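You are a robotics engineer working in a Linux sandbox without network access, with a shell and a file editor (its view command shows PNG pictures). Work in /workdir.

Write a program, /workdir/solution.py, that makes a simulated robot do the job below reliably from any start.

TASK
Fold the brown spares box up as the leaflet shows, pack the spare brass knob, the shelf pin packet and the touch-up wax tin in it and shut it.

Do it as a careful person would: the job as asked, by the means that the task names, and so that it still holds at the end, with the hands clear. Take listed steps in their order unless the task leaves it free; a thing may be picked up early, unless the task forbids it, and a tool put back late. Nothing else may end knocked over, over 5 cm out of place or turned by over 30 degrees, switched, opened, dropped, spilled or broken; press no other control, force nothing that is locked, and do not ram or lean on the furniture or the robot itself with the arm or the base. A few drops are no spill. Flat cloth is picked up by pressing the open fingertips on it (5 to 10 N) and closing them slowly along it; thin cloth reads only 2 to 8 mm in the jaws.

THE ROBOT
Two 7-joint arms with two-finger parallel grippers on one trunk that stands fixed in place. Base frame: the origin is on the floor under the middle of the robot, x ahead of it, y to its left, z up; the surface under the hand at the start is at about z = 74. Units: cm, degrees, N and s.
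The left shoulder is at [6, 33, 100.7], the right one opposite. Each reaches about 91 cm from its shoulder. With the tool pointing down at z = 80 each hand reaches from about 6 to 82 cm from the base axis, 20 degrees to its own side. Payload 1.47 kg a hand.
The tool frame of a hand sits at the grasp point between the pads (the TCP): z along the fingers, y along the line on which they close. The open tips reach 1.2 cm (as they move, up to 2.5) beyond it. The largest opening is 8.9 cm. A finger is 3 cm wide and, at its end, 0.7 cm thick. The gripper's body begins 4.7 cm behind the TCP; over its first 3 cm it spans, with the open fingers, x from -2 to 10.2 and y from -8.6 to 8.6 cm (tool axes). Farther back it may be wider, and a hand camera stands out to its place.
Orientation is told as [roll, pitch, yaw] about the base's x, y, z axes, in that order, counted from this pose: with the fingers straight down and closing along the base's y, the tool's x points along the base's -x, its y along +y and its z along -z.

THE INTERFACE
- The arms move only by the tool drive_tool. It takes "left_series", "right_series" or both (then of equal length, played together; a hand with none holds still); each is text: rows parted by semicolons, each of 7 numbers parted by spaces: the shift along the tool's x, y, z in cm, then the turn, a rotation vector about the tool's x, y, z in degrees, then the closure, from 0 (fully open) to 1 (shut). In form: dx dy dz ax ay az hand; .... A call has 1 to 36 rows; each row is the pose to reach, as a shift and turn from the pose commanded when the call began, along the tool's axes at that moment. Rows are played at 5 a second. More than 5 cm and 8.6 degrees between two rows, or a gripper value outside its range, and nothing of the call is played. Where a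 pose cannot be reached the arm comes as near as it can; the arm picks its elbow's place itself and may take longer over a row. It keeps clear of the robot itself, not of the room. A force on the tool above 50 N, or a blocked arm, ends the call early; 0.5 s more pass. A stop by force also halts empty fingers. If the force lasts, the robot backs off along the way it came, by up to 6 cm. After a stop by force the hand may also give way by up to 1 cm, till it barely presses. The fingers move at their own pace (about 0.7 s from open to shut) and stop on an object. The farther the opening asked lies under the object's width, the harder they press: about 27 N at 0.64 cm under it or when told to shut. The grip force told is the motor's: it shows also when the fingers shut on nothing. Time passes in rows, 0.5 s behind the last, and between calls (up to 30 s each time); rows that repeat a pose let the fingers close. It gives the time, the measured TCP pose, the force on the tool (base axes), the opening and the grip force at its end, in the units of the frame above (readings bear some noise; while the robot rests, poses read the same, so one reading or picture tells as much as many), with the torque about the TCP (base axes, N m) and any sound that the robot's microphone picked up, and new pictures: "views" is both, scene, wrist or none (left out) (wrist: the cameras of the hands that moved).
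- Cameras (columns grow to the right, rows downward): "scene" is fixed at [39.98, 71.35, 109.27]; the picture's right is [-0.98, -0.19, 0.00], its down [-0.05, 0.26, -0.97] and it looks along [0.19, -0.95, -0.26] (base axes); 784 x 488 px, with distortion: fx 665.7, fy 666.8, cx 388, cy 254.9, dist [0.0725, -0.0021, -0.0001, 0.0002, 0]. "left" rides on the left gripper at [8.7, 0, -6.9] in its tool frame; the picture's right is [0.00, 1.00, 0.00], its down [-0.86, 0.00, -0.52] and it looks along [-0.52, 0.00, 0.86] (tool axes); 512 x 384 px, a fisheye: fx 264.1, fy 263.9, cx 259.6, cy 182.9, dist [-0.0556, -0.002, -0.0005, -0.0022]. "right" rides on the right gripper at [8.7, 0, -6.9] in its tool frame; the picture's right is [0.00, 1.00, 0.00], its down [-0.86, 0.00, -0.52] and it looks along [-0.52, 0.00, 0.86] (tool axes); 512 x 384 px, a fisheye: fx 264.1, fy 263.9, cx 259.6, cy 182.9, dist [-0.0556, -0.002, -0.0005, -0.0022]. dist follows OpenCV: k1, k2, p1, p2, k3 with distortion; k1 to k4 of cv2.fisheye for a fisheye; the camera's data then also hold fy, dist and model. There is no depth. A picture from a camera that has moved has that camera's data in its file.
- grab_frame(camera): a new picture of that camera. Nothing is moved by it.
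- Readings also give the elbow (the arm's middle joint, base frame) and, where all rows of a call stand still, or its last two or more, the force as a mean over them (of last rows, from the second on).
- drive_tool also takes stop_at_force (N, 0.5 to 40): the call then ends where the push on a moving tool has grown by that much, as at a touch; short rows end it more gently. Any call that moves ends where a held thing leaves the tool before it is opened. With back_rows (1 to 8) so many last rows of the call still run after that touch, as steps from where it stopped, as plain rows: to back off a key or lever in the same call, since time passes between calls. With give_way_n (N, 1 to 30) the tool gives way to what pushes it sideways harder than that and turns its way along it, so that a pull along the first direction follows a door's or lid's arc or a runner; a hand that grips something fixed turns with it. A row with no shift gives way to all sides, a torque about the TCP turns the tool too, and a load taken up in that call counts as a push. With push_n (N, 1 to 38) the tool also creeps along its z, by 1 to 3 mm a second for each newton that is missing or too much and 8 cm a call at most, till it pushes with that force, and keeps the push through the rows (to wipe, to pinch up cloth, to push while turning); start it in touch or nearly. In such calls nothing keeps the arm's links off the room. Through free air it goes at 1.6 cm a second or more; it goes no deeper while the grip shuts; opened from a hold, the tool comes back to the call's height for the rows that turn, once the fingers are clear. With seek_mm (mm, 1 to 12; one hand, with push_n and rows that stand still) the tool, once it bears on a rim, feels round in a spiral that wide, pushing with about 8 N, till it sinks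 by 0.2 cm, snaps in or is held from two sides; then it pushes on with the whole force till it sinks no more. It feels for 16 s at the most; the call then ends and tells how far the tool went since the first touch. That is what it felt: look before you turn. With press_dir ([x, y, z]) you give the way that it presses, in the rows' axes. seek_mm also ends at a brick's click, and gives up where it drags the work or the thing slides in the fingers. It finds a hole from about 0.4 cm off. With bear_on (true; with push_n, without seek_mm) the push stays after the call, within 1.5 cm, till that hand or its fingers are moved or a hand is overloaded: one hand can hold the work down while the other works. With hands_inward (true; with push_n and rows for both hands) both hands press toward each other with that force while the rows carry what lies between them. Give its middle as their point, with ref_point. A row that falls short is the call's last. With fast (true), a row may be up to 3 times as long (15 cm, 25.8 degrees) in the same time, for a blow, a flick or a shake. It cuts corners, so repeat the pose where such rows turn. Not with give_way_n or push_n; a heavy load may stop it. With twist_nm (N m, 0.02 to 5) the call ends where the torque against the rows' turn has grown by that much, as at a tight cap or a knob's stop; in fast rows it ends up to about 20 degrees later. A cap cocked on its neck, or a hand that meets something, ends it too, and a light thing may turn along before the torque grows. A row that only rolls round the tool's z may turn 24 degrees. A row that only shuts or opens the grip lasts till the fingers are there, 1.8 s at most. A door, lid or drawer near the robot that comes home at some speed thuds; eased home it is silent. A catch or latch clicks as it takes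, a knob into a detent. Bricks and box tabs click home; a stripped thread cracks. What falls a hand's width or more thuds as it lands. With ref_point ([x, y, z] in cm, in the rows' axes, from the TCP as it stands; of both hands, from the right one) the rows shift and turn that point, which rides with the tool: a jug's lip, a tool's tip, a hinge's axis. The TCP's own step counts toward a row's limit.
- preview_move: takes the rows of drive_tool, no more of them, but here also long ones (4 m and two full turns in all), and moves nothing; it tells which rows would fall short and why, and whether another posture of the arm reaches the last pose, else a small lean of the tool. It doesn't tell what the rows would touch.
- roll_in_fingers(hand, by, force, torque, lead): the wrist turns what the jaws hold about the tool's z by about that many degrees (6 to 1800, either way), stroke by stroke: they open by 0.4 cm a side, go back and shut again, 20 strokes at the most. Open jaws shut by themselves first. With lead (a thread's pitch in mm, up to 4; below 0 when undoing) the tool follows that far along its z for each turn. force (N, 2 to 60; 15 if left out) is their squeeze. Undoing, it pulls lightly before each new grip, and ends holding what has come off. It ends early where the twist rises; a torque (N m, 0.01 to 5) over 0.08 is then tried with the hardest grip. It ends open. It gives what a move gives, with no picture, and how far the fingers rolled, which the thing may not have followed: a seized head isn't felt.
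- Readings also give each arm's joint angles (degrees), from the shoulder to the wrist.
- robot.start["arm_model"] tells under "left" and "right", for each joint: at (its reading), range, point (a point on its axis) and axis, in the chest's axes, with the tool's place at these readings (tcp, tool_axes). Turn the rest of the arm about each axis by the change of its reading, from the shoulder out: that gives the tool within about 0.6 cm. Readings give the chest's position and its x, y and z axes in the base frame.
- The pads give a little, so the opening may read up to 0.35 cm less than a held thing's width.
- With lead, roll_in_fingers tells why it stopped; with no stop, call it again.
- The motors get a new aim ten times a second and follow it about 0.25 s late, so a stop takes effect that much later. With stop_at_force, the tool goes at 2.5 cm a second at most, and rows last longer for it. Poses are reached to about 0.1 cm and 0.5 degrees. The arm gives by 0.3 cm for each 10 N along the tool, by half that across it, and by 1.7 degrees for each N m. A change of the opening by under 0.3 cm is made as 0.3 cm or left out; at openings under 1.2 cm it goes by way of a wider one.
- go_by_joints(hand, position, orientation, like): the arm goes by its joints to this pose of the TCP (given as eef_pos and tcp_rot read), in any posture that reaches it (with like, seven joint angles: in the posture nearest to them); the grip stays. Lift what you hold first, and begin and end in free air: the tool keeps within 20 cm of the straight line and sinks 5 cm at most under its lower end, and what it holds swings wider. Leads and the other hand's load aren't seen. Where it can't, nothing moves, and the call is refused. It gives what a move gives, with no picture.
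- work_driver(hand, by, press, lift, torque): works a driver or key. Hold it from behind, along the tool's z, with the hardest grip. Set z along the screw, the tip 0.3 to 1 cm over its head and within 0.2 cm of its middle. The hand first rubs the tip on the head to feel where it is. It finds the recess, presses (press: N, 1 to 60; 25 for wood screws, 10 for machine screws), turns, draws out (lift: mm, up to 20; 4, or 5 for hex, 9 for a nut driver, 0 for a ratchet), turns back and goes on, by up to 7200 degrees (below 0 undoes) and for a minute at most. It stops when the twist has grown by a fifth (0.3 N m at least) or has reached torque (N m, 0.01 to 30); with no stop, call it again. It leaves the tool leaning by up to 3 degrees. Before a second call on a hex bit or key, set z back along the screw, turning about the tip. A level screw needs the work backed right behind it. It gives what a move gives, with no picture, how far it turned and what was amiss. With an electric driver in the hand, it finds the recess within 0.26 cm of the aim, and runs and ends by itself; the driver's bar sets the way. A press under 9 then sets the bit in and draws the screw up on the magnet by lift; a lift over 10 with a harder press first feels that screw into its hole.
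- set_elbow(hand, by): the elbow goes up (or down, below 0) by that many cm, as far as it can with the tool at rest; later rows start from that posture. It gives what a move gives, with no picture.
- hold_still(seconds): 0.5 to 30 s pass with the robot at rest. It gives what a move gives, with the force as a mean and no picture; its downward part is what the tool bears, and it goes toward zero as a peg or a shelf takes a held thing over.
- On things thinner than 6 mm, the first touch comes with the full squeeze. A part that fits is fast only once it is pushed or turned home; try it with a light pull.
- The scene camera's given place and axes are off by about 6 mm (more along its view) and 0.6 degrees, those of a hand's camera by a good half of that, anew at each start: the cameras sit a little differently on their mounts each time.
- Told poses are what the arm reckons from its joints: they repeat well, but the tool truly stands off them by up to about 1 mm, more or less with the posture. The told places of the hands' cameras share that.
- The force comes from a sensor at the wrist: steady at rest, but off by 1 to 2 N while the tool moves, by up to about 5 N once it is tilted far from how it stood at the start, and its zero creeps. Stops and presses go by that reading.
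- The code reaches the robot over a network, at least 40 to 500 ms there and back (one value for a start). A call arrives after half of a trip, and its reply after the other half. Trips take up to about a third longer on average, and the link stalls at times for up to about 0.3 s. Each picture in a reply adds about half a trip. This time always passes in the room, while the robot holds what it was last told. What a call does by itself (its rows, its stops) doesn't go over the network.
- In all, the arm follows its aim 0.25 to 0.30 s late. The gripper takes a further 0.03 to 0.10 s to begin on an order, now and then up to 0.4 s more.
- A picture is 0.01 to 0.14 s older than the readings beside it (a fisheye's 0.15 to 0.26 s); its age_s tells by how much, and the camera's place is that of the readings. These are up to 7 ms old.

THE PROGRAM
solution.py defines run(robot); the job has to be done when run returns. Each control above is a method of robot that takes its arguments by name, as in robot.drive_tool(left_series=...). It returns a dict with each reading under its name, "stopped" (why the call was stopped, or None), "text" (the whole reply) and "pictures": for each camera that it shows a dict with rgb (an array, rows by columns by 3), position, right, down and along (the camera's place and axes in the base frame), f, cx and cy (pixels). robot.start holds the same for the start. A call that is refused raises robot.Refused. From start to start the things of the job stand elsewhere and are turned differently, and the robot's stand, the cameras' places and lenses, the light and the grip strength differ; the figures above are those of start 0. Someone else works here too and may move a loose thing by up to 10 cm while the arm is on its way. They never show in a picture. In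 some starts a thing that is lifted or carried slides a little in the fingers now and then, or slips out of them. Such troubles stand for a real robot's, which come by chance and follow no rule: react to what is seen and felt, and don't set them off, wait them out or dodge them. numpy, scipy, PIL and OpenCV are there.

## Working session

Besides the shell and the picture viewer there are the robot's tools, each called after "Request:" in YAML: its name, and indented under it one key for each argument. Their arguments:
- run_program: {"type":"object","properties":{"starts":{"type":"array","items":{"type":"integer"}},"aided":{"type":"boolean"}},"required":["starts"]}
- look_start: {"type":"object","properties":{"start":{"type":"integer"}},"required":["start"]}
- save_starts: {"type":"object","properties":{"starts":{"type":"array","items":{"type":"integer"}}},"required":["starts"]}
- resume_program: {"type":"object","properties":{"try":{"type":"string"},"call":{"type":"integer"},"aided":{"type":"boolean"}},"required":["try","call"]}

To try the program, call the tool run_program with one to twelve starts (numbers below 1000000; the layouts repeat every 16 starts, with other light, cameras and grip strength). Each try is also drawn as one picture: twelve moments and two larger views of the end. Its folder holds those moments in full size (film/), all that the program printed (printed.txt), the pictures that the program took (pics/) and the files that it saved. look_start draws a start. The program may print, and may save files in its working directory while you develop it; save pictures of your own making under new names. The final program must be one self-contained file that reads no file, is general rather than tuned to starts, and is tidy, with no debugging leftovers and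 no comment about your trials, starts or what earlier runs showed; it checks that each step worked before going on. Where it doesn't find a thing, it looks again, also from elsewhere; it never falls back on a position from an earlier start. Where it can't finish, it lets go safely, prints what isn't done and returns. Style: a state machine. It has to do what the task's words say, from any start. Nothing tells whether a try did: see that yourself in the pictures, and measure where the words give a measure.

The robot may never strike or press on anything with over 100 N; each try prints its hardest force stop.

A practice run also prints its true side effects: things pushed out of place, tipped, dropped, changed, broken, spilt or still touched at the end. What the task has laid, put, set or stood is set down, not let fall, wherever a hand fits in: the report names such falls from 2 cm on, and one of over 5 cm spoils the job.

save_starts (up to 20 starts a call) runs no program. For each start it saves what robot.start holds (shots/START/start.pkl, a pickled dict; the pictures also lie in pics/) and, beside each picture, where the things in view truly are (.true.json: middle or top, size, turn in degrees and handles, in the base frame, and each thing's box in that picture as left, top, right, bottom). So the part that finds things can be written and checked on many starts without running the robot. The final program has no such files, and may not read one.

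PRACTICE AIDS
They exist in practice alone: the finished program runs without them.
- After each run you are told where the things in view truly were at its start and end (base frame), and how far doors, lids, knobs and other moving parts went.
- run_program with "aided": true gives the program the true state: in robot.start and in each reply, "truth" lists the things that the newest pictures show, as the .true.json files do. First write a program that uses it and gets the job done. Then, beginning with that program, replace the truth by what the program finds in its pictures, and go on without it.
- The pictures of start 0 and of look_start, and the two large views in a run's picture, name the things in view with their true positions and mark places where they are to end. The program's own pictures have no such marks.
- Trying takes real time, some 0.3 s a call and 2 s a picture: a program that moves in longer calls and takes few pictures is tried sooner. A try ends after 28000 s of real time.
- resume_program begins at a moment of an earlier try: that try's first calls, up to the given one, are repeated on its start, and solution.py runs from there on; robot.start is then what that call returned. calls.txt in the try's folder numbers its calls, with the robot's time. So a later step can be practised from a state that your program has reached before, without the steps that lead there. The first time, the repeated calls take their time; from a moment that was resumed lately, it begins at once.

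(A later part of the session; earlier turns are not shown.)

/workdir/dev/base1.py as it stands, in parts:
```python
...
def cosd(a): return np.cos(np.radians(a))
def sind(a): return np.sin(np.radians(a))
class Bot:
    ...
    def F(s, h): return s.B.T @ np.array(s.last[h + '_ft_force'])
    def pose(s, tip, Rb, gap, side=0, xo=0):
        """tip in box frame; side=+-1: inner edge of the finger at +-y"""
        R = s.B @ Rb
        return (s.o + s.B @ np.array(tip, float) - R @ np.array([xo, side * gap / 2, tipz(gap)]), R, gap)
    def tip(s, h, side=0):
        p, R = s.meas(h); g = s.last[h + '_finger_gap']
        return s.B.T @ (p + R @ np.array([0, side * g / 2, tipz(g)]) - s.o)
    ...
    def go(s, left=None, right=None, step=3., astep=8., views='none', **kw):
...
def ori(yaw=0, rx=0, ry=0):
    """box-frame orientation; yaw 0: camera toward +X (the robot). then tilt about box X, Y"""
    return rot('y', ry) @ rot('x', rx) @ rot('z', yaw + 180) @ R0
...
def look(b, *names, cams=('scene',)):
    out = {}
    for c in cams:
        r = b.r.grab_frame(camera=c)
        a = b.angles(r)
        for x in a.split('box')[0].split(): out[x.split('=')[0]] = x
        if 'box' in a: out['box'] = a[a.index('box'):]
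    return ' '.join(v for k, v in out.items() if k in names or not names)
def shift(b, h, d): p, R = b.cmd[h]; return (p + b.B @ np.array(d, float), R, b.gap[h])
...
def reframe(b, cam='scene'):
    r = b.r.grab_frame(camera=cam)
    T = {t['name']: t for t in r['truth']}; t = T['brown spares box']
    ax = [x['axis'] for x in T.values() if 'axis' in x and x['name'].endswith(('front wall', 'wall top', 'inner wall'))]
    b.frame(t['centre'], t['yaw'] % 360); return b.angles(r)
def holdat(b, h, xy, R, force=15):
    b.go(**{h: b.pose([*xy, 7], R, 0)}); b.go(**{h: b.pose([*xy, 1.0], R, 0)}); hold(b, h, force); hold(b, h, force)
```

```bash
cd /workdir
cat dev/base1.py > solution.py; cat >> solution.py <<'E'
def run(robot):
    b = Bot(robot); print(reframe(b))
    L=ori(0,rx=35); R=ori(0,rx=-20); zc=0.53*sind(20)
    b.go(left=shift(b,'left',[0,0,8]),right=shift(b,'right',[0,0,8]))
    b.go(left=b.pose([8,-15,12],L,0)); b.go(left=b.pose([-3,-5.5,12],L,0))
    holdat(b,'left',[-3,-5.5],L); print(b.F('left'))
    b.go(right=b.pose([-10,16,12],R,0)); b.go(right=b.pose([14,14,10],R,0)); b.go(right=b.pose([15,4.5,4],R,0))
    def P(a,r=4.0):
        if a<80: x=8.15+4.82*cosd(a)+0.15*sind(a); z=max(0.3,4.82*sind(a)-1)
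        else: x=8.15+r*cosd(a)+0.15*sind(a); z=0.15+r*sind(a)-0.15*cosd(a)
        return b.pose([x+1.5,4.5,z+zc],R,0)
    cur=10
    def to(a,lk=False):
        nonlocal cur
        b.go(right=[P(x) for x in np.linspace(cur,a,max(2,int(abs(a-cur)/8)+1))[1:]],step=0.8); cur=a
        return M(a)+(' '+look(b,'RS','RFE') if lk else '')
    def M(a):
        t=b.tip('right')-[1.5+8.15,0,zc+0.15]; F=b.F('right')
        return '%d:M%.3f'%(a,(F[0]*(t[2] if a>=80 else 4.82*sind(a))-F[2]*t[0])/100)
    b.go(right=P(10))
    print(to(134,1),to(40,1))
    print(to(134),to(40),to(134),to(40),to(134),to(40,1))
    for T in (5,15,30,30):
        s=to(134); b.last=robot.hold_still(seconds=T); print(T,s,M(134),to(40,1))
    robot.hold_still(seconds=30); print(look(b))
E
```

```text
(no output)
```

Request:
resume_program:
  try: "013_start8"
  call: 21
  aided: true

```text
start 8: the program ran to its end; ended at 206 s after 41 calls; force stops 0; side effects: spares box is still touched; picture: runs/015_start8/film.png
truly, at the start (base frame, cm): brown spares box middle [48.3, -14.8, 74.1], turned 169.0 degrees; spare brass knob middle [55.2, 18.6, 75.8], turned 115.0 degrees; brown spares box inside top [48.2, -14.9, 74.3], turned 169.0 degrees; shelf pin packet middle [48.1, 15.3, 75.3], turned 121.0 degrees; touch-up wax tin middle [41.1, 12.0, 75.3], turned 115.0 degrees; brown spares box right side middle [37.9, -12.7, 74.1], turned to -0.0 degrees (shut 90.0, open 0.0); brown spares box front wall middle [50.2, -5.4, 74.1], turned to -0.0 degrees (shut 90.0, open 0.0); spares dish middle [48.1, 15.3, 74.7], turned 115.0 degrees; brown spares box back wall middle [46.4, -24.1, 74.1], turned to -0.0 degrees (shut 90.0, open 0.0); brown spares box right front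 ear middle [39.9, -3.1, 74.1], turned to -0.0 degrees (shut 90.0, open 0.0); brown spares box right back ear middle [36.0, -22.0, 74.1], turned to 0.0 degrees (shut 90.0, open 0.0); brown spares box wall top middle [50.7, -2.7, 74.1], turned to -0.0 degrees (shut 90.0, open 0.0); brown spares box left side middle [58.6, -16.8, 74.1], turned to -0.0 degrees (shut 90.0, open 0.0); brown spares box inner wall middle [51.2, 0.0, 74.1], turned to 0.0 degrees (shut 90.0, open 0.0); brown spares box left front ear middle [60.5, -7.3, 74.1], turned to -0.0 degrees (shut 90.0, open 0.0); brown spares box left back ear middle [56.7, -26.2, 74.1], turned to 0.0 degrees (shut 90.0, open 0.0)
truly, at the end (base frame, cm): brown spares box middle [48.6, -14.9, 74.1], turned 169.0 degrees; spare brass knob middle [55.2, 18.6, 75.8], turned 115.0 degrees; brown spares box inside top [48.6, -15.1, 74.3], turned 169.0 degrees; shelf pin packet middle [48.1, 15.3, 75.3], turned 121.0 degrees; touch-up wax tin middle [41.1, 12.0, 75.3], turned 115.0 degrees; brown spares box front wall middle [50.4, -5.5, 74.2], turned to 0.0 degrees (shut 90.0, open 0.0); brown spares box wall top middle [50.9, -2.8, 74.2], turned to -0.0 degrees (shut 90.0, open 0.0); brown spares box right back ear middle [38.3, -22.7, 76.5], turned to 0.0 degrees (shut 90.0, open 0.0); brown spares box right side middle [40.1, -13.3, 76.5], turned to 77.0 degrees (shut 90.0, open 0.0); brown spares box left front ear middle [60.5, -7.2, 75.4], turned to -0.0 degrees (shut 90.0, open 0.0); brown spares box inner wall middle [51.4, -0.2, 74.2], turned to -0.0 degrees (shut 90.0, open 0.0); brown spares box left side middle [58.7, -16.8, 75.4], turned to 30.8 degrees (shut 90.0, open 0.0); brown spares box right front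 ear middle [41.9, -3.8, 76.5], turned to 0.0 degrees (shut 90.0, open 0.0); brown spares box back wall middle [46.9, -24.3, 74.1], turned to -0.0 degrees (shut 90.0, open 0.0); brown spares box right lid wing middle [35.8, -31.8, 74.2], turned to 0.0 degrees (shut 90.0, open 0.0); brown spares box left back ear middle [56.9, -26.2, 75.4], turned to -0.0 degrees (shut 90.0, open 0.0)
truly, parts that move: brown spares box right side turns from 90 (shut) to 0 (open) degrees: -0 at the start, -0 to 131.2 on the way, 77 at the end; brown spares box front wall turns from 90 (shut) to 0 (open) degrees: -0 at the start, -0 to -0 on the way, 0 at the end; brown spares box back wall turns from 90 (shut) to 0 (open) degrees: -0 at the start, -0 to -0 on the way, -0 at the end; brown spares box right front ear turns from 90 (shut) to 0 (open) degrees: -0 at the start, -0 to -0 on the way, 0 at the end; brown spares box right back ear turns from 90 (shut) to 0 (open) degrees: 0 at the start, 0 to 0 on the way, 0 at the end; brown spares box wall top turns from 90 (shut) to 0 (open) degrees: -0 at the start, -0 to -0 on the way, -0 at the end; brown spares box left side turns from 90 (shut) to 0 (open) degrees: -0 at the start, -0 to 30.9 on the way, 30.8 at the end; brown spares box inner wall turns from 90 (shut) to 0 (open) degrees: 0 at the start, 0 to 0 on the way, -0 at the end
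BW=0 FW=0 LBE=0 LFE=0 LLW=0 LS=31 RBE=0 RFE=0 RS=42 WT=0 box=([48.3, -14.6, 74.2], 169.0, 0)
[ 4.37 -4.65 15.  ]
134:M0.118 RFE=0 RS=131 40:M0.020 RFE=0 RS=66
134:M0.110 40:M0.017 134:M0.109 40:M0.025 134:M0.089 40:M0.029 RFE=0 RS=72
5 134:M0.100 134:M0.088 40:M0.021 RFE=0 RS=77
15 134:M0.089 134:M0.094 40:M0.016 RFE=0 RS=77
30 134:M0.113 134:M0.091 40:M0.021 RFE=0 RS=77
30 134:M0.105 134:M0.098 40:M0.023 RFE=0 RS=77
BW=0 FW=0 IW=0 LBE=0 LFE=0 LS=31 RBE=0 RFE=0 RLW=0 RS=77 WT=0 box=([48.6, -14.9, 74.1], 169.0, 0)
```

```bash
cd /workdir
ls . dev runs; cat dev/base1.py | sed -n 14,110p
```

```text
.:
dev
pics
runs
shots
solution.py
start0
v

dev:
base0.py
base1.py
cam.py

runs:
002_start0
003_start3
004_start8
005_start8
006_start8
007_start8
008_start8
009_start8
010_start8
011_start8
012_start8
013_start8
014_start8
015_start8
def sind(a): return np.sin(np.radians(a))
class Bot:
    def __init__(s, robot):
        s.r = robot; s.last = robot.start; s.cmd = {}; s.gap = {}; s.n = 0
        for h in HANDS:
            s.cmd[h] = s.meas(h); s.gap[h] = s.last[h + '_finger_gap']
        s.o = np.zeros(3); s.B = np.eye(3)
    def frame(s, c, yaw): s.o = np.array([c[0], c[1], 74.]); s.B = rot('z', yaw); s.yaw = yaw
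    def meas(s, h): return np.array(s.last[h + '_eef_pos']), rpy2R(s.last[h + '_tcp_rot'])
    def F(s, h): return s.B.T @ np.array(s.last[h + '_ft_force'])
    def pose(s, tip, Rb, gap, side=0, xo=0):
        """tip in box frame; side=+-1: inner edge of the finger at +-y"""
        R = s.B @ Rb
        return (s.o + s.B @ np.array(tip, float) - R @ np.array([xo, side * gap / 2, tipz(gap)]), R, gap)
    def tip(s, h, side=0):
        p, R = s.meas(h); g = s.last[h + '_finger_gap']
        return s.B.T @ (p + R @ np.array([0, side * g / 2, tipz(g)]) - s.o)
    def dense(s, h, way, step, astep):
        p0, Ra = s.cmd[h]; g0 = s.gap[h]; out = []
        for p, R, g in way:
            rv = Rot.from_matrix(Ra.T @ R).as_rotvec(degrees=True)
            n = int(max(1, np.ceil(np.linalg.norm(p - p0) / step), np.ceil(np.linalg.norm(rv) / astep)))
            for k in range(1, n + 1):
                out.append((p0 + (p - p0) * k / n, Ra @ Rot.from_rotvec(rv * k / n, degrees=True).as_matrix(), g0 + (g - g0) * k / n))
            p0, Ra, g0 = p, R, g
        return out
    def go(s, left=None, right=None, step=3., astep=8., views='none', **kw):
        ways = {h: s.dense(h, w if isinstance(w, list) else [w], step, astep) for h, w in (('left', left), ('right', right)) if w is not None}
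        n = max(len(w) for w in ways.values())
        for w in ways.values(): w += [w[-1]] * (n - len(w))
        i = 0
        while i < n:
            j = min(n, i + 20); args = {}
            for h, w in ways.items():
                p0, Ra = s.cmd[h]
                args[h + '_series'] = ';'.join(' '.join('%.4f' % v for v in [*(Ra.T @ (p - p0)), *Rot.from_matrix(Ra.T @ R).as_rotvec(degrees=True), clos(g)]) for p, R, g in w[i:j])
            s.last = s.r.drive_tool(**args, views=views if j == n else 'none', **kw); s.n += 1
            for h, w in ways.items():
                s.cmd[h] = w[j - 1][:2]; s.gap[h] = w[j - 1][2]
                if s.last['stopped']: s.cmd[h] = s.meas(h)
                elif np.linalg.norm(s.meas(h)[0] - s.cmd[h][0]) > 1.0 and np.linalg.norm(s.F(h))<3 and 'push_n' not in kw: print('SHORT', h, s.meas(h)[0], s.cmd[h][0], [l for l in s.last['text'].split('\n') if not l.startswith(('left_', 'right_', 'chest', 'clock'))])
            if s.last['stopped']:
                if 'stop_at_force' not in kw: print('STOPPED', s.last['stopped'])
                break
            i = j
        return s.last
    def angles(s, r=None):
        r = r or s.last
        ab = lambda n: ''.join(w[0] for w in n.replace('brown spares box ', '').split()).upper()
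        out = {ab(t['name']): round(t['now']) for t in r.get('truth', []) if 'now' in t}
        out = dict(sorted(out.items()))
        for t in r.get('truth', []):
            if t['name'] == 'brown spares box': out['box'] = (t['centre'], t['yaw'], t['tilt'])
        return ' '.join(f'{k}={v}' for k, v in out.items())
    def extra(s): return [l for l in s.last['text'].split('\n') if not l.startswith(('left_', 'right_', 'chest', 'clock', 'left joints', 'right joints'))]
def ori(yaw=0, rx=0, ry=0):
    """box-frame orientation; yaw 0: camera toward +X (the robot). then tilt about box X, Y"""
    return rot('y', ry) @ rot('x', rx) @ rot('z', yaw + 180) @ R0
def touch(b, h, tip, R, gap=0, side=0, d=(0,0,-1), dist=2., force=3):
    b.go(**{h: b.pose(np.array(tip)+np.array(d)*dist, R, gap, side)}, step=0.2, stop_at_force=force)
    return b.tip(h, side)
def press(b, h, by):
    p, R = b.cmd[h]; b.go(**{h: [(p - [0,0,by], R, b.gap[h])]*2})
def sync(b, h):
    p, R = b.meas(h); f = R.T @ np.array(b.last[h + '_ft_force'])
    b.cmd[h] = (p - R @ (f * [0.018, 0.018, 0.035]), b.cmd[h][1])
def hold(b, h, force=15):
    p, R = b.cmd[h]
    b.go(**{h: [(p, R, b.gap[h])]*3}, push_n=force, press_dir=list(R.T @ [0,0,-1.]), bear_on=True); sync(b, h)
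def look(b, *names, cams=('scene',)):
    out = {}
    for c in cams:
        r = b.r.grab_frame(camera=c)
        a = b.angles(r)
        for x in a.split('box')[0].split(): out[x.split('=')[0]] = x
        if 'box' in a: out['box'] = a[a.index('box'):]
    return ' '.join(v for k, v in out.items() if k in names or not names)
def shift(b, h, d): p, R = b.cmd[h]; return (p + b.B @ np.array(d, float), R, b.gap[h])
def resync(b):
    for h in HANDS: b.cmd[h] = b.meas(h)
def f2(v): return '(' + ' '.join('%.2f' % x for x in v) + ')'
def f1(v): return '(' + ' '.join('%.1f' % x for x in v) + ')'
def reframe(b, cam='scene'):
    r = b.r.grab_frame(camera=cam)
    T = {t['name']: t for t in r['truth']}; t = T['brown spares box']
    ax = [x['axis'] for x in T.values() if 'axis' in x and x['name'].endswith(('front wall', 'wall top', 'inner wall'))]
    b.frame(t['centre'], t['yaw'] % 360); return b.angles(r)
def holdat(b, h, xy, R, force=15):
    b.go(**{h: b.pose([*xy, 7], R, 0)}); b.go(**{h: b.pose([*xy, 1.0], R, 0)}); hold(b, h, force); hold(b, h, force)
```

```bash
cd /workdir; echo ------; cat dev/base1.py; echo ------; cat dev/cam.py; ls runs; ls start0/pics
```

```text
------
import numpy as np, cv2, pickle
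from scipy.spatial.transform import Rotation as Rot, Slerp
np.set_printoptions(precision=2, suppress=True)
R0 = np.diag([-1., 1., -1.])
HANDS = ('left', 'right')
def rpy2R(a): return Rot.from_euler('xyz', a, degrees=True).as_matrix() @ R0
def R2rpy(R): return Rot.from_matrix(R @ R0).as_euler('xyz', degrees=True)
def rot(ax, deg): 
    ax = np.array({'x': [1,0,0], 'y': [0,1,0], 'z': [0,0,1]}[ax] if isinstance(ax, str) else ax, float)
    return Rot.from_rotvec(ax / np.linalg.norm(ax) * np.radians(deg)).as_matrix()
def tipz(gap): return 1.2 + np.sqrt(5.5**2 - (3.5465 - (8.88 - gap) / 2)**2) - 4.2039
def clos(gap): return float(np.clip(np.interp(gap, [0, 0.8, 2.21, 4.4, 6.69, 8.88], [1, .9, .75, .5, .25, 0]), 0, 1))
def cosd(a): return np.cos(np.radians(a))
def sind(a): return np.sin(np.radians(a))
class Bot:
    def __init__(s, robot):
        s.r = robot; s.last = robot.start; s.cmd = {}; s.gap = {}; s.n = 0
        for h in HANDS:
            s.cmd[h] = s.meas(h); s.gap[h] = s.last[h + '_finger_gap']
        s.o = np.zeros(3); s.B = np.eye(3)
    def frame(s, c, yaw): s.o = np.array([c[0], c[1], 74.]); s.B = rot('z', yaw); s.yaw = yaw
    def meas(s, h): return np.array(s.last[h + '_eef_pos']), rpy2R(s.last[h + '_tcp_rot'])
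    def F(s, h): return s.B.T @ np.array(s.last[h + '_ft_force'])
    def pose(s, tip, Rb, gap, side=0, xo=0):
        """tip in box frame; side=+-1: inner edge of the finger at +-y"""
        R = s.B @ Rb
        return (s.o + s.B @ np.array(tip, float) - R @ np.array([xo, side * gap / 2, tipz(gap)]), R, gap)
    def tip(s, h, side=0):
        p, R = s.meas(h); g = s.last[h + '_finger_gap']
        return s.B.T @ (p + R @ np.array([0, side * g / 2, tipz(g)]) - s.o)
    def dense(s, h, way, step, astep):
        p0, Ra = s.cmd[h]; g0 = s.gap[h]; out = []
        for p, R, g in way:
            rv = Rot.from_matrix(Ra.T @ R).as_rotvec(degrees=True)
            n = int(max(1, np.ceil(np.linalg.norm(p - p0) / step), np.ceil(np.linalg.norm(rv) / astep)))
            for k in range(1, n + 1):
                out.append((p0 + (p - p0) * k / n, Ra @ Rot.from_rotvec(rv * k / n, degrees=True).as_matrix(), g0 + (g - g0) * k / n))
            p0, Ra, g0 = p, R, g
        return out
    def go(s, left=None, right=None, step=3., astep=8., views='none', **kw):
        ways = {h: s.dense(h, w if isinstance(w, list) else [w], step, astep) for h, w in (('left', left), ('right', right)) if w is not None}
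        n = max(len(w) for w in ways.values())
        for w in ways.values(): w += [w[-1]] * (n - len(w))
        i = 0
        while i < n:
            j = min(n, i + 20); args = {}
            for h, w in ways.items():
                p0, Ra = s.cmd[h]
                args[h + '_series'] = ';'.join(' '.join('%.4f' % v for v in [*(Ra.T @ (p - p0)), *Rot.from_matrix(Ra.T @ R).as_rotvec(degrees=True), clos(g)]) for p, R, g in w[i:j])
            s.last = s.r.drive_tool(**args, views=views if j == n else 'none', **kw); s.n += 1
            for h, w in ways.items():
                s.cmd[h] = w[j - 1][:2]; s.gap[h] = w[j - 1][2]
                if s.last['stopped']: s.cmd[h] = s.meas(h)
                elif np.linalg.norm(s.meas(h)[0] - s.cmd[h][0]) > 1.0 and np.linalg.norm(s.F(h))<3 and 'push_n' not in kw: print('SHORT', h, s.meas(h)[0], s.cmd[h][0], [l for l in s.last['text'].split('\n') if not l.startswith(('left_', 'right_', 'chest', 'clock'))])
            if s.last['stopped']:
                if 'stop_at_force' not in kw: print('STOPPED', s.last['stopped'])
                break
            i = j
        return s.last
    def angles(s, r=None):
        r = r or s.last
        ab = lambda n: ''.join(w[0] for w in n.replace('brown spares box ', '').split()).upper()
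        out = {ab(t['name']): round(t['now']) for t in r.get('truth', []) if 'now' in t}
        out = dict(sorted(out.items()))
        for t in r.get('truth', []):
            if t['name'] == 'brown spares box': out['box'] = (t['centre'], t['yaw'], t['tilt'])
        return ' '.join(f'{k}={v}' for k, v in out.items())
    def extra(s): return [l for l in s.last['text'].split('\n') if not l.startswith(('left_', 'right_', 'chest', 'clock', 'left joints', 'right joints'))]
def ori(yaw=0, rx=0, ry=0):
    """box-frame orientation; yaw 0: camera toward +X (the robot). then tilt about box X, Y"""
    return rot('y', ry) @ rot('x', rx) @ rot('z', yaw + 180) @ R0
def touch(b, h, tip, R, gap=0, side=0, d=(0,0,-1), dist=2., force=3):
    b.go(**{h: b.pose(np.array(tip)+np.array(d)*dist, R, gap, side)}, step=0.2, stop_at_force=force)
    return b.tip(h, side)
def press(b, h, by):
    p, R = b.cmd[h]; b.go(**{h: [(p - [0,0,by], R, b.gap[h])]*2})
def sync(b, h):
    p, R = b.meas(h); f = R.T @ np.array(b.last[h + '_ft_force'])
    b.cmd[h] = (p - R @ (f * [0.018, 0.018, 0.035]), b.cmd[h][1])
def hold(b, h, force=15):
    p, R = b.cmd[h]
    b.go(**{h: [(p, R, b.gap[h])]*3}, push_n=force, press_dir=list(R.T @ [0,0,-1.]), bear_on=True); sync(b, h)
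def look(b, *names, cams=('scene',)):
    out = {}
    for c in cams:
        r = b.r.grab_frame(camera=c)
        a = b.angles(r)
        for x in a.split('box')[0].split(): out[x.split('=')[0]] = x
        if 'box' in a: out['box'] = a[a.index('box'):]
    return ' '.join(v for k, v in out.items() if k in names or not names)
def shift(b, h, d): p, R = b.cmd[h]; return (p + b.B @ np.array(d, float), R, b.gap[h])
def resync(b):
    for h in HANDS: b.cmd[h] = b.meas(h)
def f2(v): return '(' + ' '.join('%.2f' % x for x in v) + ')'
def f1(v): return '(' + ' '.join('%.1f' % x for x in v) + ')'
def reframe(b, cam='scene'):
    r = b.r.grab_frame(camera=cam)
    T = {t['name']: t for t in r['truth']}; t = T['brown spares box']
    ax = [x['axis'] for x in T.values() if 'axis' in x and x['name'].endswith(('front wall', 'wall top', 'inner wall'))]
    b.frame(t['centre'], t['yaw'] % 360); return b.angles(r)
def holdat(b, h, xy, R, force=15):
    b.go(**{h: b.pose([*xy, 7], R, 0)}); b.go(**{h: b.pose([*xy, 1.0], R, 0)}); hold(b, h, force); hold(b, h, force)
------
import json, numpy as np, cv2
def load(path):
    c=json.load(open(path.replace('.png','.json')))
    for k in ('position','right','down','along','dist'): c[k]=np.array(c[k],float)
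    c['rgb']=cv2.imread(path)[...,::-1].copy()
    return c
def project(c,P):
    P=np.asarray(P,float); d=P-c['position']
    x,y,z=d@c['right'],d@c['down'],d@c['along']
    k=c['dist']
    if c['model']=='fisheye':
        r=np.hypot(x,y); t=np.arctan2(r,z); t2=t*t
        s=t*(1+t2*(k[0]+t2*(k[1]+t2*(k[2]+t2*k[3]))))/np.maximum(r,1e-9)
        u,v=x*s,y*s
    else:
        x=x/z;y=y/z;r2=x*x+y*y; s=1+r2*(k[0]+r2*(k[1]+r2*k[4]))
        u=x*s+2*k[2]*x*y+k[3]*(r2+2*x*x); v=y*s+k[2]*(r2+2*y*y)+2*k[3]*x*y
    return np.stack([c['cx']+c['f']*u,c['cy']+c['fy']*v],-1)
def ray(c,uv):
    uv=np.asarray(uv,float); u=(uv[...,0]-c['cx'])/c['f']; v=(uv[...,1]-c['cy'])/c['fy']; k=c['dist']
    if c['model']=='fisheye':
        r=np.hypot(u,v); t=r.copy()
        for _ in range(10):
            t2=t*t; t=r/(1+t2*(k[0]+t2*(k[1]+t2*(k[2]+t2*k[3]))))
        s=np.sin(t)/np.maximum(r,1e-9); x,y,z=u*s,v*s,np.cos(t)
    else:
        x,y=u.copy(),v.copy()
        for _ in range(10):
            r2=x*x+y*y; s=1+r2*(k[0]+r2*(k[1]+r2*k[4])); x=u/s;y=v/s
        z=np.ones_like(x)
    d=x[...,None]*c['right']+y[...,None]*c['down']+z[...,None]*c['along']
    return d/np.linalg.norm(d,axis=-1,keepdims=True)
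def rect(c,o,ex,ey,xr,yr,res):
    xs=np.arange(xr[0],xr[1],1/res); ys=np.arange(yr[0],yr[1],1/res)
    P=np.asarray(o)+xs[None,:,None]*np.asarray(ex)+ys[:,None,None]*np.asarray(ey)
    uv=project(c,P).astype(np.float32)
    return cv2.remap(c['rgb'],uv[...,0],uv[...,1],cv2.INTER_CUBIC)
002_start0
003_start3
004_start8
005_start8
006_start8
007_start8
008_start8
009_start8
010_start8
011_start8
012_start8
013_start8
014_start8
015_start8
000_left.json
000_left.png
000_right.json
000_right.png
000_scene.json
000_scene.png
```

```bash
cd /workdir; sed -n '/^def run/,$p' solution.py; cat runs/015_start8/calls.txt | tail -30; ls v | head -80
```

```text
def run(robot):
    b = Bot(robot); print(reframe(b))
    L=ori(0,rx=35); R=ori(0,rx=-20); zc=0.53*sind(20)
    b.go(left=shift(b,'left',[0,0,8]),right=shift(b,'right',[0,0,8]))
    b.go(left=b.pose([8,-15,12],L,0)); b.go(left=b.pose([-3,-5.5,12],L,0))
    holdat(b,'left',[-3,-5.5],L); print(b.F('left'))
    b.go(right=b.pose([-10,16,12],R,0)); b.go(right=b.pose([14,14,10],R,0)); b.go(right=b.pose([15,4.5,4],R,0))
    def P(a,r=4.0):
        if a<80: x=8.15+4.82*cosd(a)+0.15*sind(a); z=max(0.3,4.82*sind(a)-1)
        else: x=8.15+r*cosd(a)+0.15*sind(a); z=0.15+r*sind(a)-0.15*cosd(a)
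        return b.pose([x+1.5,4.5,z+zc],R,0)
    cur=10
    def to(a,lk=False):
        nonlocal cur
        b.go(right=[P(x) for x in np.linspace(cur,a,max(2,int(abs(a-cur)/8)+1))[1:]],step=0.8); cur=a
        return M(a)+(' '+look(b,'RS','RFE') if lk else '')
    def M(a):
        t=b.tip('right')-[1.5+8.15,0,zc+0.15]; F=b.F('right')
        return '%d:M%.3f'%(a,(F[0]*(t[2] if a>=80 else 4.82*sind(a))-F[2]*t[0])/100)
    b.go(right=P(10))
    print(to(134,1),to(40,1))
    print(to(134),to(40),to(134),to(40),to(134),to(40,1))
    for T in (5,15,30,30):
        s=to(134); b.last=robot.hold_still(seconds=T); print(T,s,M(134),to(40,1))
    robot.hold_still(seconds=30); print(look(b))
33 43.0 s drive_tool
34 46.9 s drive_tool
35 46.9 s grab_frame
36 50.0 s drive_tool
37 50.1 s grab_frame
38 53.1 s drive_tool
39 56.2 s drive_tool
40 59.2 s drive_tool
41 62.2 s drive_tool
42 65.2 s drive_tool
43 68.2 s drive_tool
44 68.3 s grab_frame
45 71.4 s drive_tool
46 77.0 s hold_still
47 80.0 s drive_tool
48 80.0 s grab_frame
49 83.1 s drive_tool
50 98.7 s hold_still
51 101.7 s drive_tool
52 101.8 s grab_frame
53 104.8 s drive_tool
54 135.4 s hold_still
55 138.4 s drive_tool
56 138.5 s grab_frame
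57 141.6 s drive_tool
58 172.2 s hold_still
59 175.2 s drive_tool
60 175.3 s grab_frame
61 205.9 s hold_still
62 206.0 s grab_frame
a.png
b.png
r.png
s0.png
s1.png
```

View /workdir/start0/pics/000_scene.png

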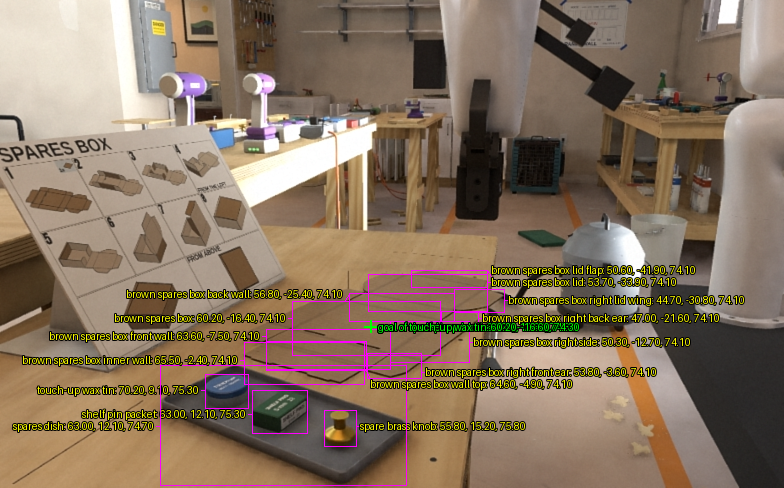

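```bash
cd /workdir; ls runs/015_start8 runs/015_start8/film runs/015_start8/pics | head -60; cat shots/8/pics/*scene.true.json 2>/dev/null | head -c 5000; ls shots/8 shots/8/pics
```

```text
runs/015_start8:
calls.txt
film
film.png
pics
printed.txt
solution.py

runs/015_start8/film:
00_22s.png
01_32s.png
02_43s.png
03_50s.png
04_62s.png
05_68s.png
06_77s.png
07_99s.png
08_135s.png
09_172s.png
10_206s.png
11_206s.png

runs/015_start8/pics:
028_scene.json
028_scene.png
044_scene.json
044_scene.png
046_scene.json
046_scene.png
056_scene.json
056_scene.png
061_scene.json
061_scene.png
066_scene.json
066_scene.png
071_scene.json
071_scene.png
076_scene.json
076_scene.png
079_scene.json
079_scene.png
{"time_s": 0.0, "things": [{"name": "brown spares box", "centre": [48.3, -14.8, 74.1], "size": [16.3, 14.3, 0.3], "yaw": 169.0, "tilt": 0, "foot_top_z": [74.0, 74.3], "box": [332, 303, 459, 356]}, {"name": "spare brass knob", "centre": [55.2, 18.6, 75.8], "size": [3.1, 2.9, 2.8], "yaw": 115.0, "tilt": 0, "foot_top_z": [74.4, 77.2], "box": [370, 231, 386, 247]}, {"name": "brown spares box inside", "top": [48.2, -14.9, 74.3], "size": [13.6, 10.6], "yaw": 169.0}, {"name": "shelf pin packet", "centre": [48.1, 15.3, 75.3], "size": [5.0, 3.4, 1.8], "yaw": 121.0, "tilt": 0, "foot_top_z": [74.4, 76.2], "box": [329, 242, 361, 262]}, {"name": "touch-up wax tin", "centre": [41.1, 12.0, 75.3], "size": [4.5, 4.5, 1.9], "yaw": 115.0, "tilt": 0, "foot_top_z": [74.4, 76.3], "box": [297, 252, 322, 271]}, {"name": "brown spares box right side", "centre": [37.9, -12.7, 74.1], "moves": "turns", "axis": [0.2, 0.98, 0.0], "pivot": [40.3, -13.1, 74.1], "now": -0.0, "shut_open": [90.0, 0.0], "box": [296, 309, 333, 357]}, {"name": "brown spares box front wall", "centre": [50.2, -5.4, 74.1], "moves": "turns",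 "axis": [0.98, -0.2, 0.0], "pivot": [49.7, -7.7, 74.1], "now": -0.0, "shut_open": [90.0, 0.0], "box": [332, 291, 442, 308]}, {"name": "spares dish", "centre": [48.1, 15.3, 74.7], "size": [11.0, 25.0, 1.4], "yaw": 115.0, "tilt": 0, "foot_top_z": [74.0, 75.4], "box": [272, 231, 414, 282]}, {"name": "brown spares box back wall", "centre": [46.4, -24.1, 74.1], "moves": "turns", "axis": [-0.98, 0.2, 0.0], "pivot": [46.8, -21.8, 74.1], "now": -0.0, "shut_open": [90.0, 0.0], "box": [332, 348, 465, 375]}, {"name": "brown spares box right front ear", "centre": [39.9, -3.1, 74.1], "handles": [[40.7, -1.0, 74.1]], "moves": "turns", "axis": [0.98, -0.2, 0.0], "pivot": [39.2, -6.0, 74.1], "now": -0.0, "shut_open": [90.0, 0.0], "box": [302, 293, 332, 310]}, {"name": "brown spares box right back ear", "centre": [36.0, -22.0, 74.1], "handles": [[36.0, -24.1, 74.1]], "moves": "turns", "axis": [-0.98, 0.2, 0.0], "pivot": [36.5, -19.3, 74.1], "now": 0.0, "shut_open": [90.0, 0.0], "box": [296, 353, 331, 378]}, {"name": "brown spares box wall top", "centre": [50.7, -2.7, 74.1], "moves": "turns", "axis": [0.98, -0.2, 0.0], "pivot": [50.6, -3.0, 74.1], "now": -0.0, "shut_open": [90.0, 0.0], "box": [336, 289, 435, 295]}, {"name": "brown spares box left side", "centre": [58.6, -16.8, 74.1], "moves": "turns", "axis": [-0.2, -0.98, 0.0], "pivot": [56.3, -16.4, 74.1], "now": -0.0, "shut_open": [90.0, 0.0], "box": [442, 302, 494, 348]}, {"name": "brown spares box inner wall", "centre": [51.2, 0.0, 74.1], "handles": [[51.5, 1.5, 74.1]], "moves": "turns", "axis": [0.98, -0.2, 0.0], "pivot": [50.8, -2.4, 74.1], "now": 0.0, "shut_open": [90.0, 0.0], "box": [336, 278, 434, 293]}, {"name": "brown spares box left front ear", "centre": [60.5, -7.3, 74.1], "handles": [[60.0, -4.9, 74.1]], "moves": "turns",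 "axis": [0.98, -0.2, 0.0], "pivot": [60.0, -10.2, 74.1], "now": -0.0, "shut_open": [90.0, 0.0], "box": [439, 287, 472, 304]}, {"name": "brown spares box left back ear", "centre": [56.7, -26.2, 74.1], "handles": [[55.4, -28.0, 74.1]], "moves": "turns", "axis": [-0.98, 0.2, 0.0], "pivot": [57.3, -23.5, 74.1], "now": 0.0, "shut_open": [90.0, 0.0], "box": [460, 346, 499, 370]}]}shots/8:
pics
start.pkl

shots/8/pics:
000_left.json
000_left.png
000_left.true.json
000_right.json
000_right.png
000_right.true.json
000_scene.json
000_scene.png
000_scene.true.json
```

```bash
cd /workdir; sed -n '/^def run/,$p' runs/013_start8/solution.py; cat runs/013_start8/printed.txt | cut -c1-220; cat runs/013_start8/calls.txt | tr '\n' ';'
```

```text
def run(robot):
    b = Bot(robot); b.frame([48.3,-14.8], 169)
    O = {'left': ori(0, rx=25), 'right': ori(0, rx=-25)}; S={'left':1,'right':-1}
    zc=0.53*sind(25)
    off={h:np.zeros(3) for h in HANDS}
    P=lambda h,x,z: b.pose(np.array([S[h]*(x+1.5),0,z+zc])+off[h],O[h],0)
    both=lambda x,z,**k: b.go(left=P('left',x,z),right=P('right',x,z),**k)
    b.go(left=P('left',14,12),right=P('right',14,12))
    both(13.6,1); both(13.6,-0.08,step=0.4)
    st=lambda: ' '.join(f2(b.tip(h)-[S[h]*1.5,0,zc])+f1(b.F(h)) for h in HANDS)
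    def fb(H,z,zg=0.8):
        f=(b.F('left')[0]-b.F('right')[0])/2
        for h in HANDS:
            t=b.tip(h)
            off[h][0]-=S[h]*np.clip((H-f)/18,-0.6,0.6)
            off[h][1]-=0.7*t[1]
            off[h][2]+=zg*(z-(t[2]-zc))
            if t[2]-zc<0.05 and b.F(h)[2]>3: off[h][2]+=(b.F(h)[2]-3)/30
    print(st())
    for i in range(4):
        both(12.97-0.3,0,step=0.3); print(st()); fb(26,-0.03)
    for th in (4,8,13,18,24,32,40,50,60):
        H=np.interp(th,[0,24,40,60],[26,26,20,13]); z=4.82*sind(th)
        both(8.15+4.82*cosd(th)-0.3,z,step=0.25); print(th,st(),look(b,'RS','LS') if th in (8,18,32,60) else ''); fb(H,z)
        if b.F('left')[0]<2: return
    off={h:np.zeros(3) for h in HANDS}
    both(13.5,3.2,step=0.4); print(st(),look(b,'RS','LS','box'))
    both(13.3,1,step=0.6)
    for x,z in ((11,2),(9.5,3),(8.3,3.6),(7.5,3.8),(6.5,3.8)):
        both(x,z,step=0.4); print(st(),look(b,'RS','LS') if x<9 else '')
    for x in (7.3,7.8,8.3,8.8,10):
        both(x,3.8,step=0.3); print(st())
    print(look(b))
(13.67 -0.03 -0.03)(1.0 -1.2 3.0) (-13.58 0.02 -0.05)(-0.1 -0.6 0.1)
(12.89 0.04 -0.02)(3.4 0.0 1.1) (-12.89 0.09 0.02)(-2.5 -0.7 -0.3)
(12.91 0.10 -0.03)(10.4 -1.0 3.7) (-12.89 0.31 0.20)(-10.3 -0.5 -0.9)
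(12.90 0.14 -0.02)(19.1 -3.6 7.0) (-12.85 0.22 0.32)(-19.0 -0.2 -0.6)
(12.91 0.13 -0.01)(22.3 -2.3 6.0) (-12.86 0.21 0.21)(-23.0 0.1 0.5)
4 (13.01 0.06 0.05)(23.7 -0.5 0.1) (-12.76 0.08 0.38)(-24.3 -0.1 0.2) 
8 (12.90 0.07 0.68)(24.9 -0.3 1.1) (-12.71 -0.01 0.76)(-24.6 0.6 0.7) LS=9 RS=8
13 (12.79 0.04 1.16)(26.2 -0.9 2.8) (-12.63 -0.01 1.16)(-26.1 0.1 1.3) 
18 (12.65 0.05 1.69)(26.2 -1.6 5.2) (-12.49 0.00 1.59)(-25.3 -0.6 3.5) LS=19 RS=21
24 (12.39 0.06 2.21)(26.7 -1.9 8.8) (-12.26 -0.00 2.19)(-23.0 0.5 6.5) 
32 (11.85 0.06 2.99)(26.7 -4.5 16.3) (-11.95 -0.02 2.71)(-22.6 1.3 9.9) LS=34 RS=39
40 (11.19 0.04 3.63)(24.2 -4.8 23.2) (-11.53 -0.04 3.23)(-20.3 2.1 12.6) 
50 (9.62 0.12 4.48)(12.1 -2.7 28.5) (-10.92 -0.04 3.77)(-16.9 3.6 15.7) 
60 (8.08 0.11 4.69)(2.8 1.6 29.1) (-10.03 -0.06 4.28)(-13.1 5.3 20.6) LS=65 RS=92
(13.52 -0.04 3.18)(-0.3 -0.2 -0.1) (-13.49 0.05 3.15)(0.3 -1.0 -0.7) LS=31 RS=42 box=([48.3, -14.6, 74.2], 169.0, 0)
(11.09 -0.02 2.06)(1.7 0.3 0.6) (-11.08 0.09 2.09)(-1.8 -0.6 0.1) 
(9.63 -0.01 2.96)(3.1 -0.4 -0.4) (-9.64 0.03 3.05)(-2.8 -0.7 -0.7) 
(8.46 -0.04 3.54)(3.8 -0.2 -0.3) (-8.42 0.03 3.74)(-3.2 -0.6 0.9) LS=87 RS=91
(7.65 -0.03 3.73)(3.9 -0.2 -0.4) (-7.64 0.07 3.88)(-3.5 -0.7 -1.0) LS=110 RS=90
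(6.65 -0.04 3.76)(3.6 -0.3 -0.3) (-6.63 0.09 3.84)(-3.3 -0.4 0.4) LS=135 RS=88
(7.31 -0.12 3.80)(1.1 -0.3 -0.6) (-7.29 -0.02 3.83)(-0.6 -1.3 1.6)
(7.84 -0.09 3.82)(1.1 0.2 -0.1) (-7.82 0.06 3.82)(-0.4 -1.0 0.9)
(8.32 0.00 3.74)(0.8 -0.0 -0.4) (-8.34 0.03 3.83)(-0.6 -0.5 0.8)
(8.83 -0.07 3.77)(0.7 -0.1 0.0) (-8.81 0.07 3.75)(-0.6 -0.6 -0.2)
(10.01 -0.09 3.77)(-0.2 -0.1 -0.2) (-10.06 0.07 3.83)(-0.3 -0.5 -0.6)
BW=0 FW=0 LBE=-1 LFE=0 LLW=1 LS=81 RBE=0 RFE=0 RS=54 WT=0 box=([49.3, -14.9, 74.2], 168.0, 0)
1 3.6 s drive_tool;2 5.2 s drive_tool;3 6.4 s drive_tool;4 7.8 s drive_tool;5 9.1 s drive_tool;6 10.3 s drive_tool;7 11.3 s drive_tool;8 12.3 s drive_tool;9 13.5 s drive_tool;10 13.6 s grab_frame;11 14.7 s drive_tool;12 15.7 s drive_tool;13 15.8 s grab_frame;14 16.9 s drive_tool;15 18.1 s drive_tool;16 18.1 s grab_frame;17 19.4 s drive_tool;18 20.6 s drive_tool;19 22.1 s drive_tool;20 22.1 s grab_frame;21 25.6 s drive_tool;22 25.8 s grab_frame;23 27.2 s drive_tool;24 29.2 s drive_tool;25 30.9 s drive_tool;26 32.3 s drive_tool;27 32.4 s grab_frame;28 33.6 s drive_tool;29 33.7 s grab_frame;30 35.0 s drive_tool;31 35.0 s grab_frame;32 36.3 s drive_tool;33 37.3 s drive_tool;34 38.3 s drive_tool;35 39.4 s drive_tool;36 41.0 s drive_tool;37 41.1 s grab_frame;
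```

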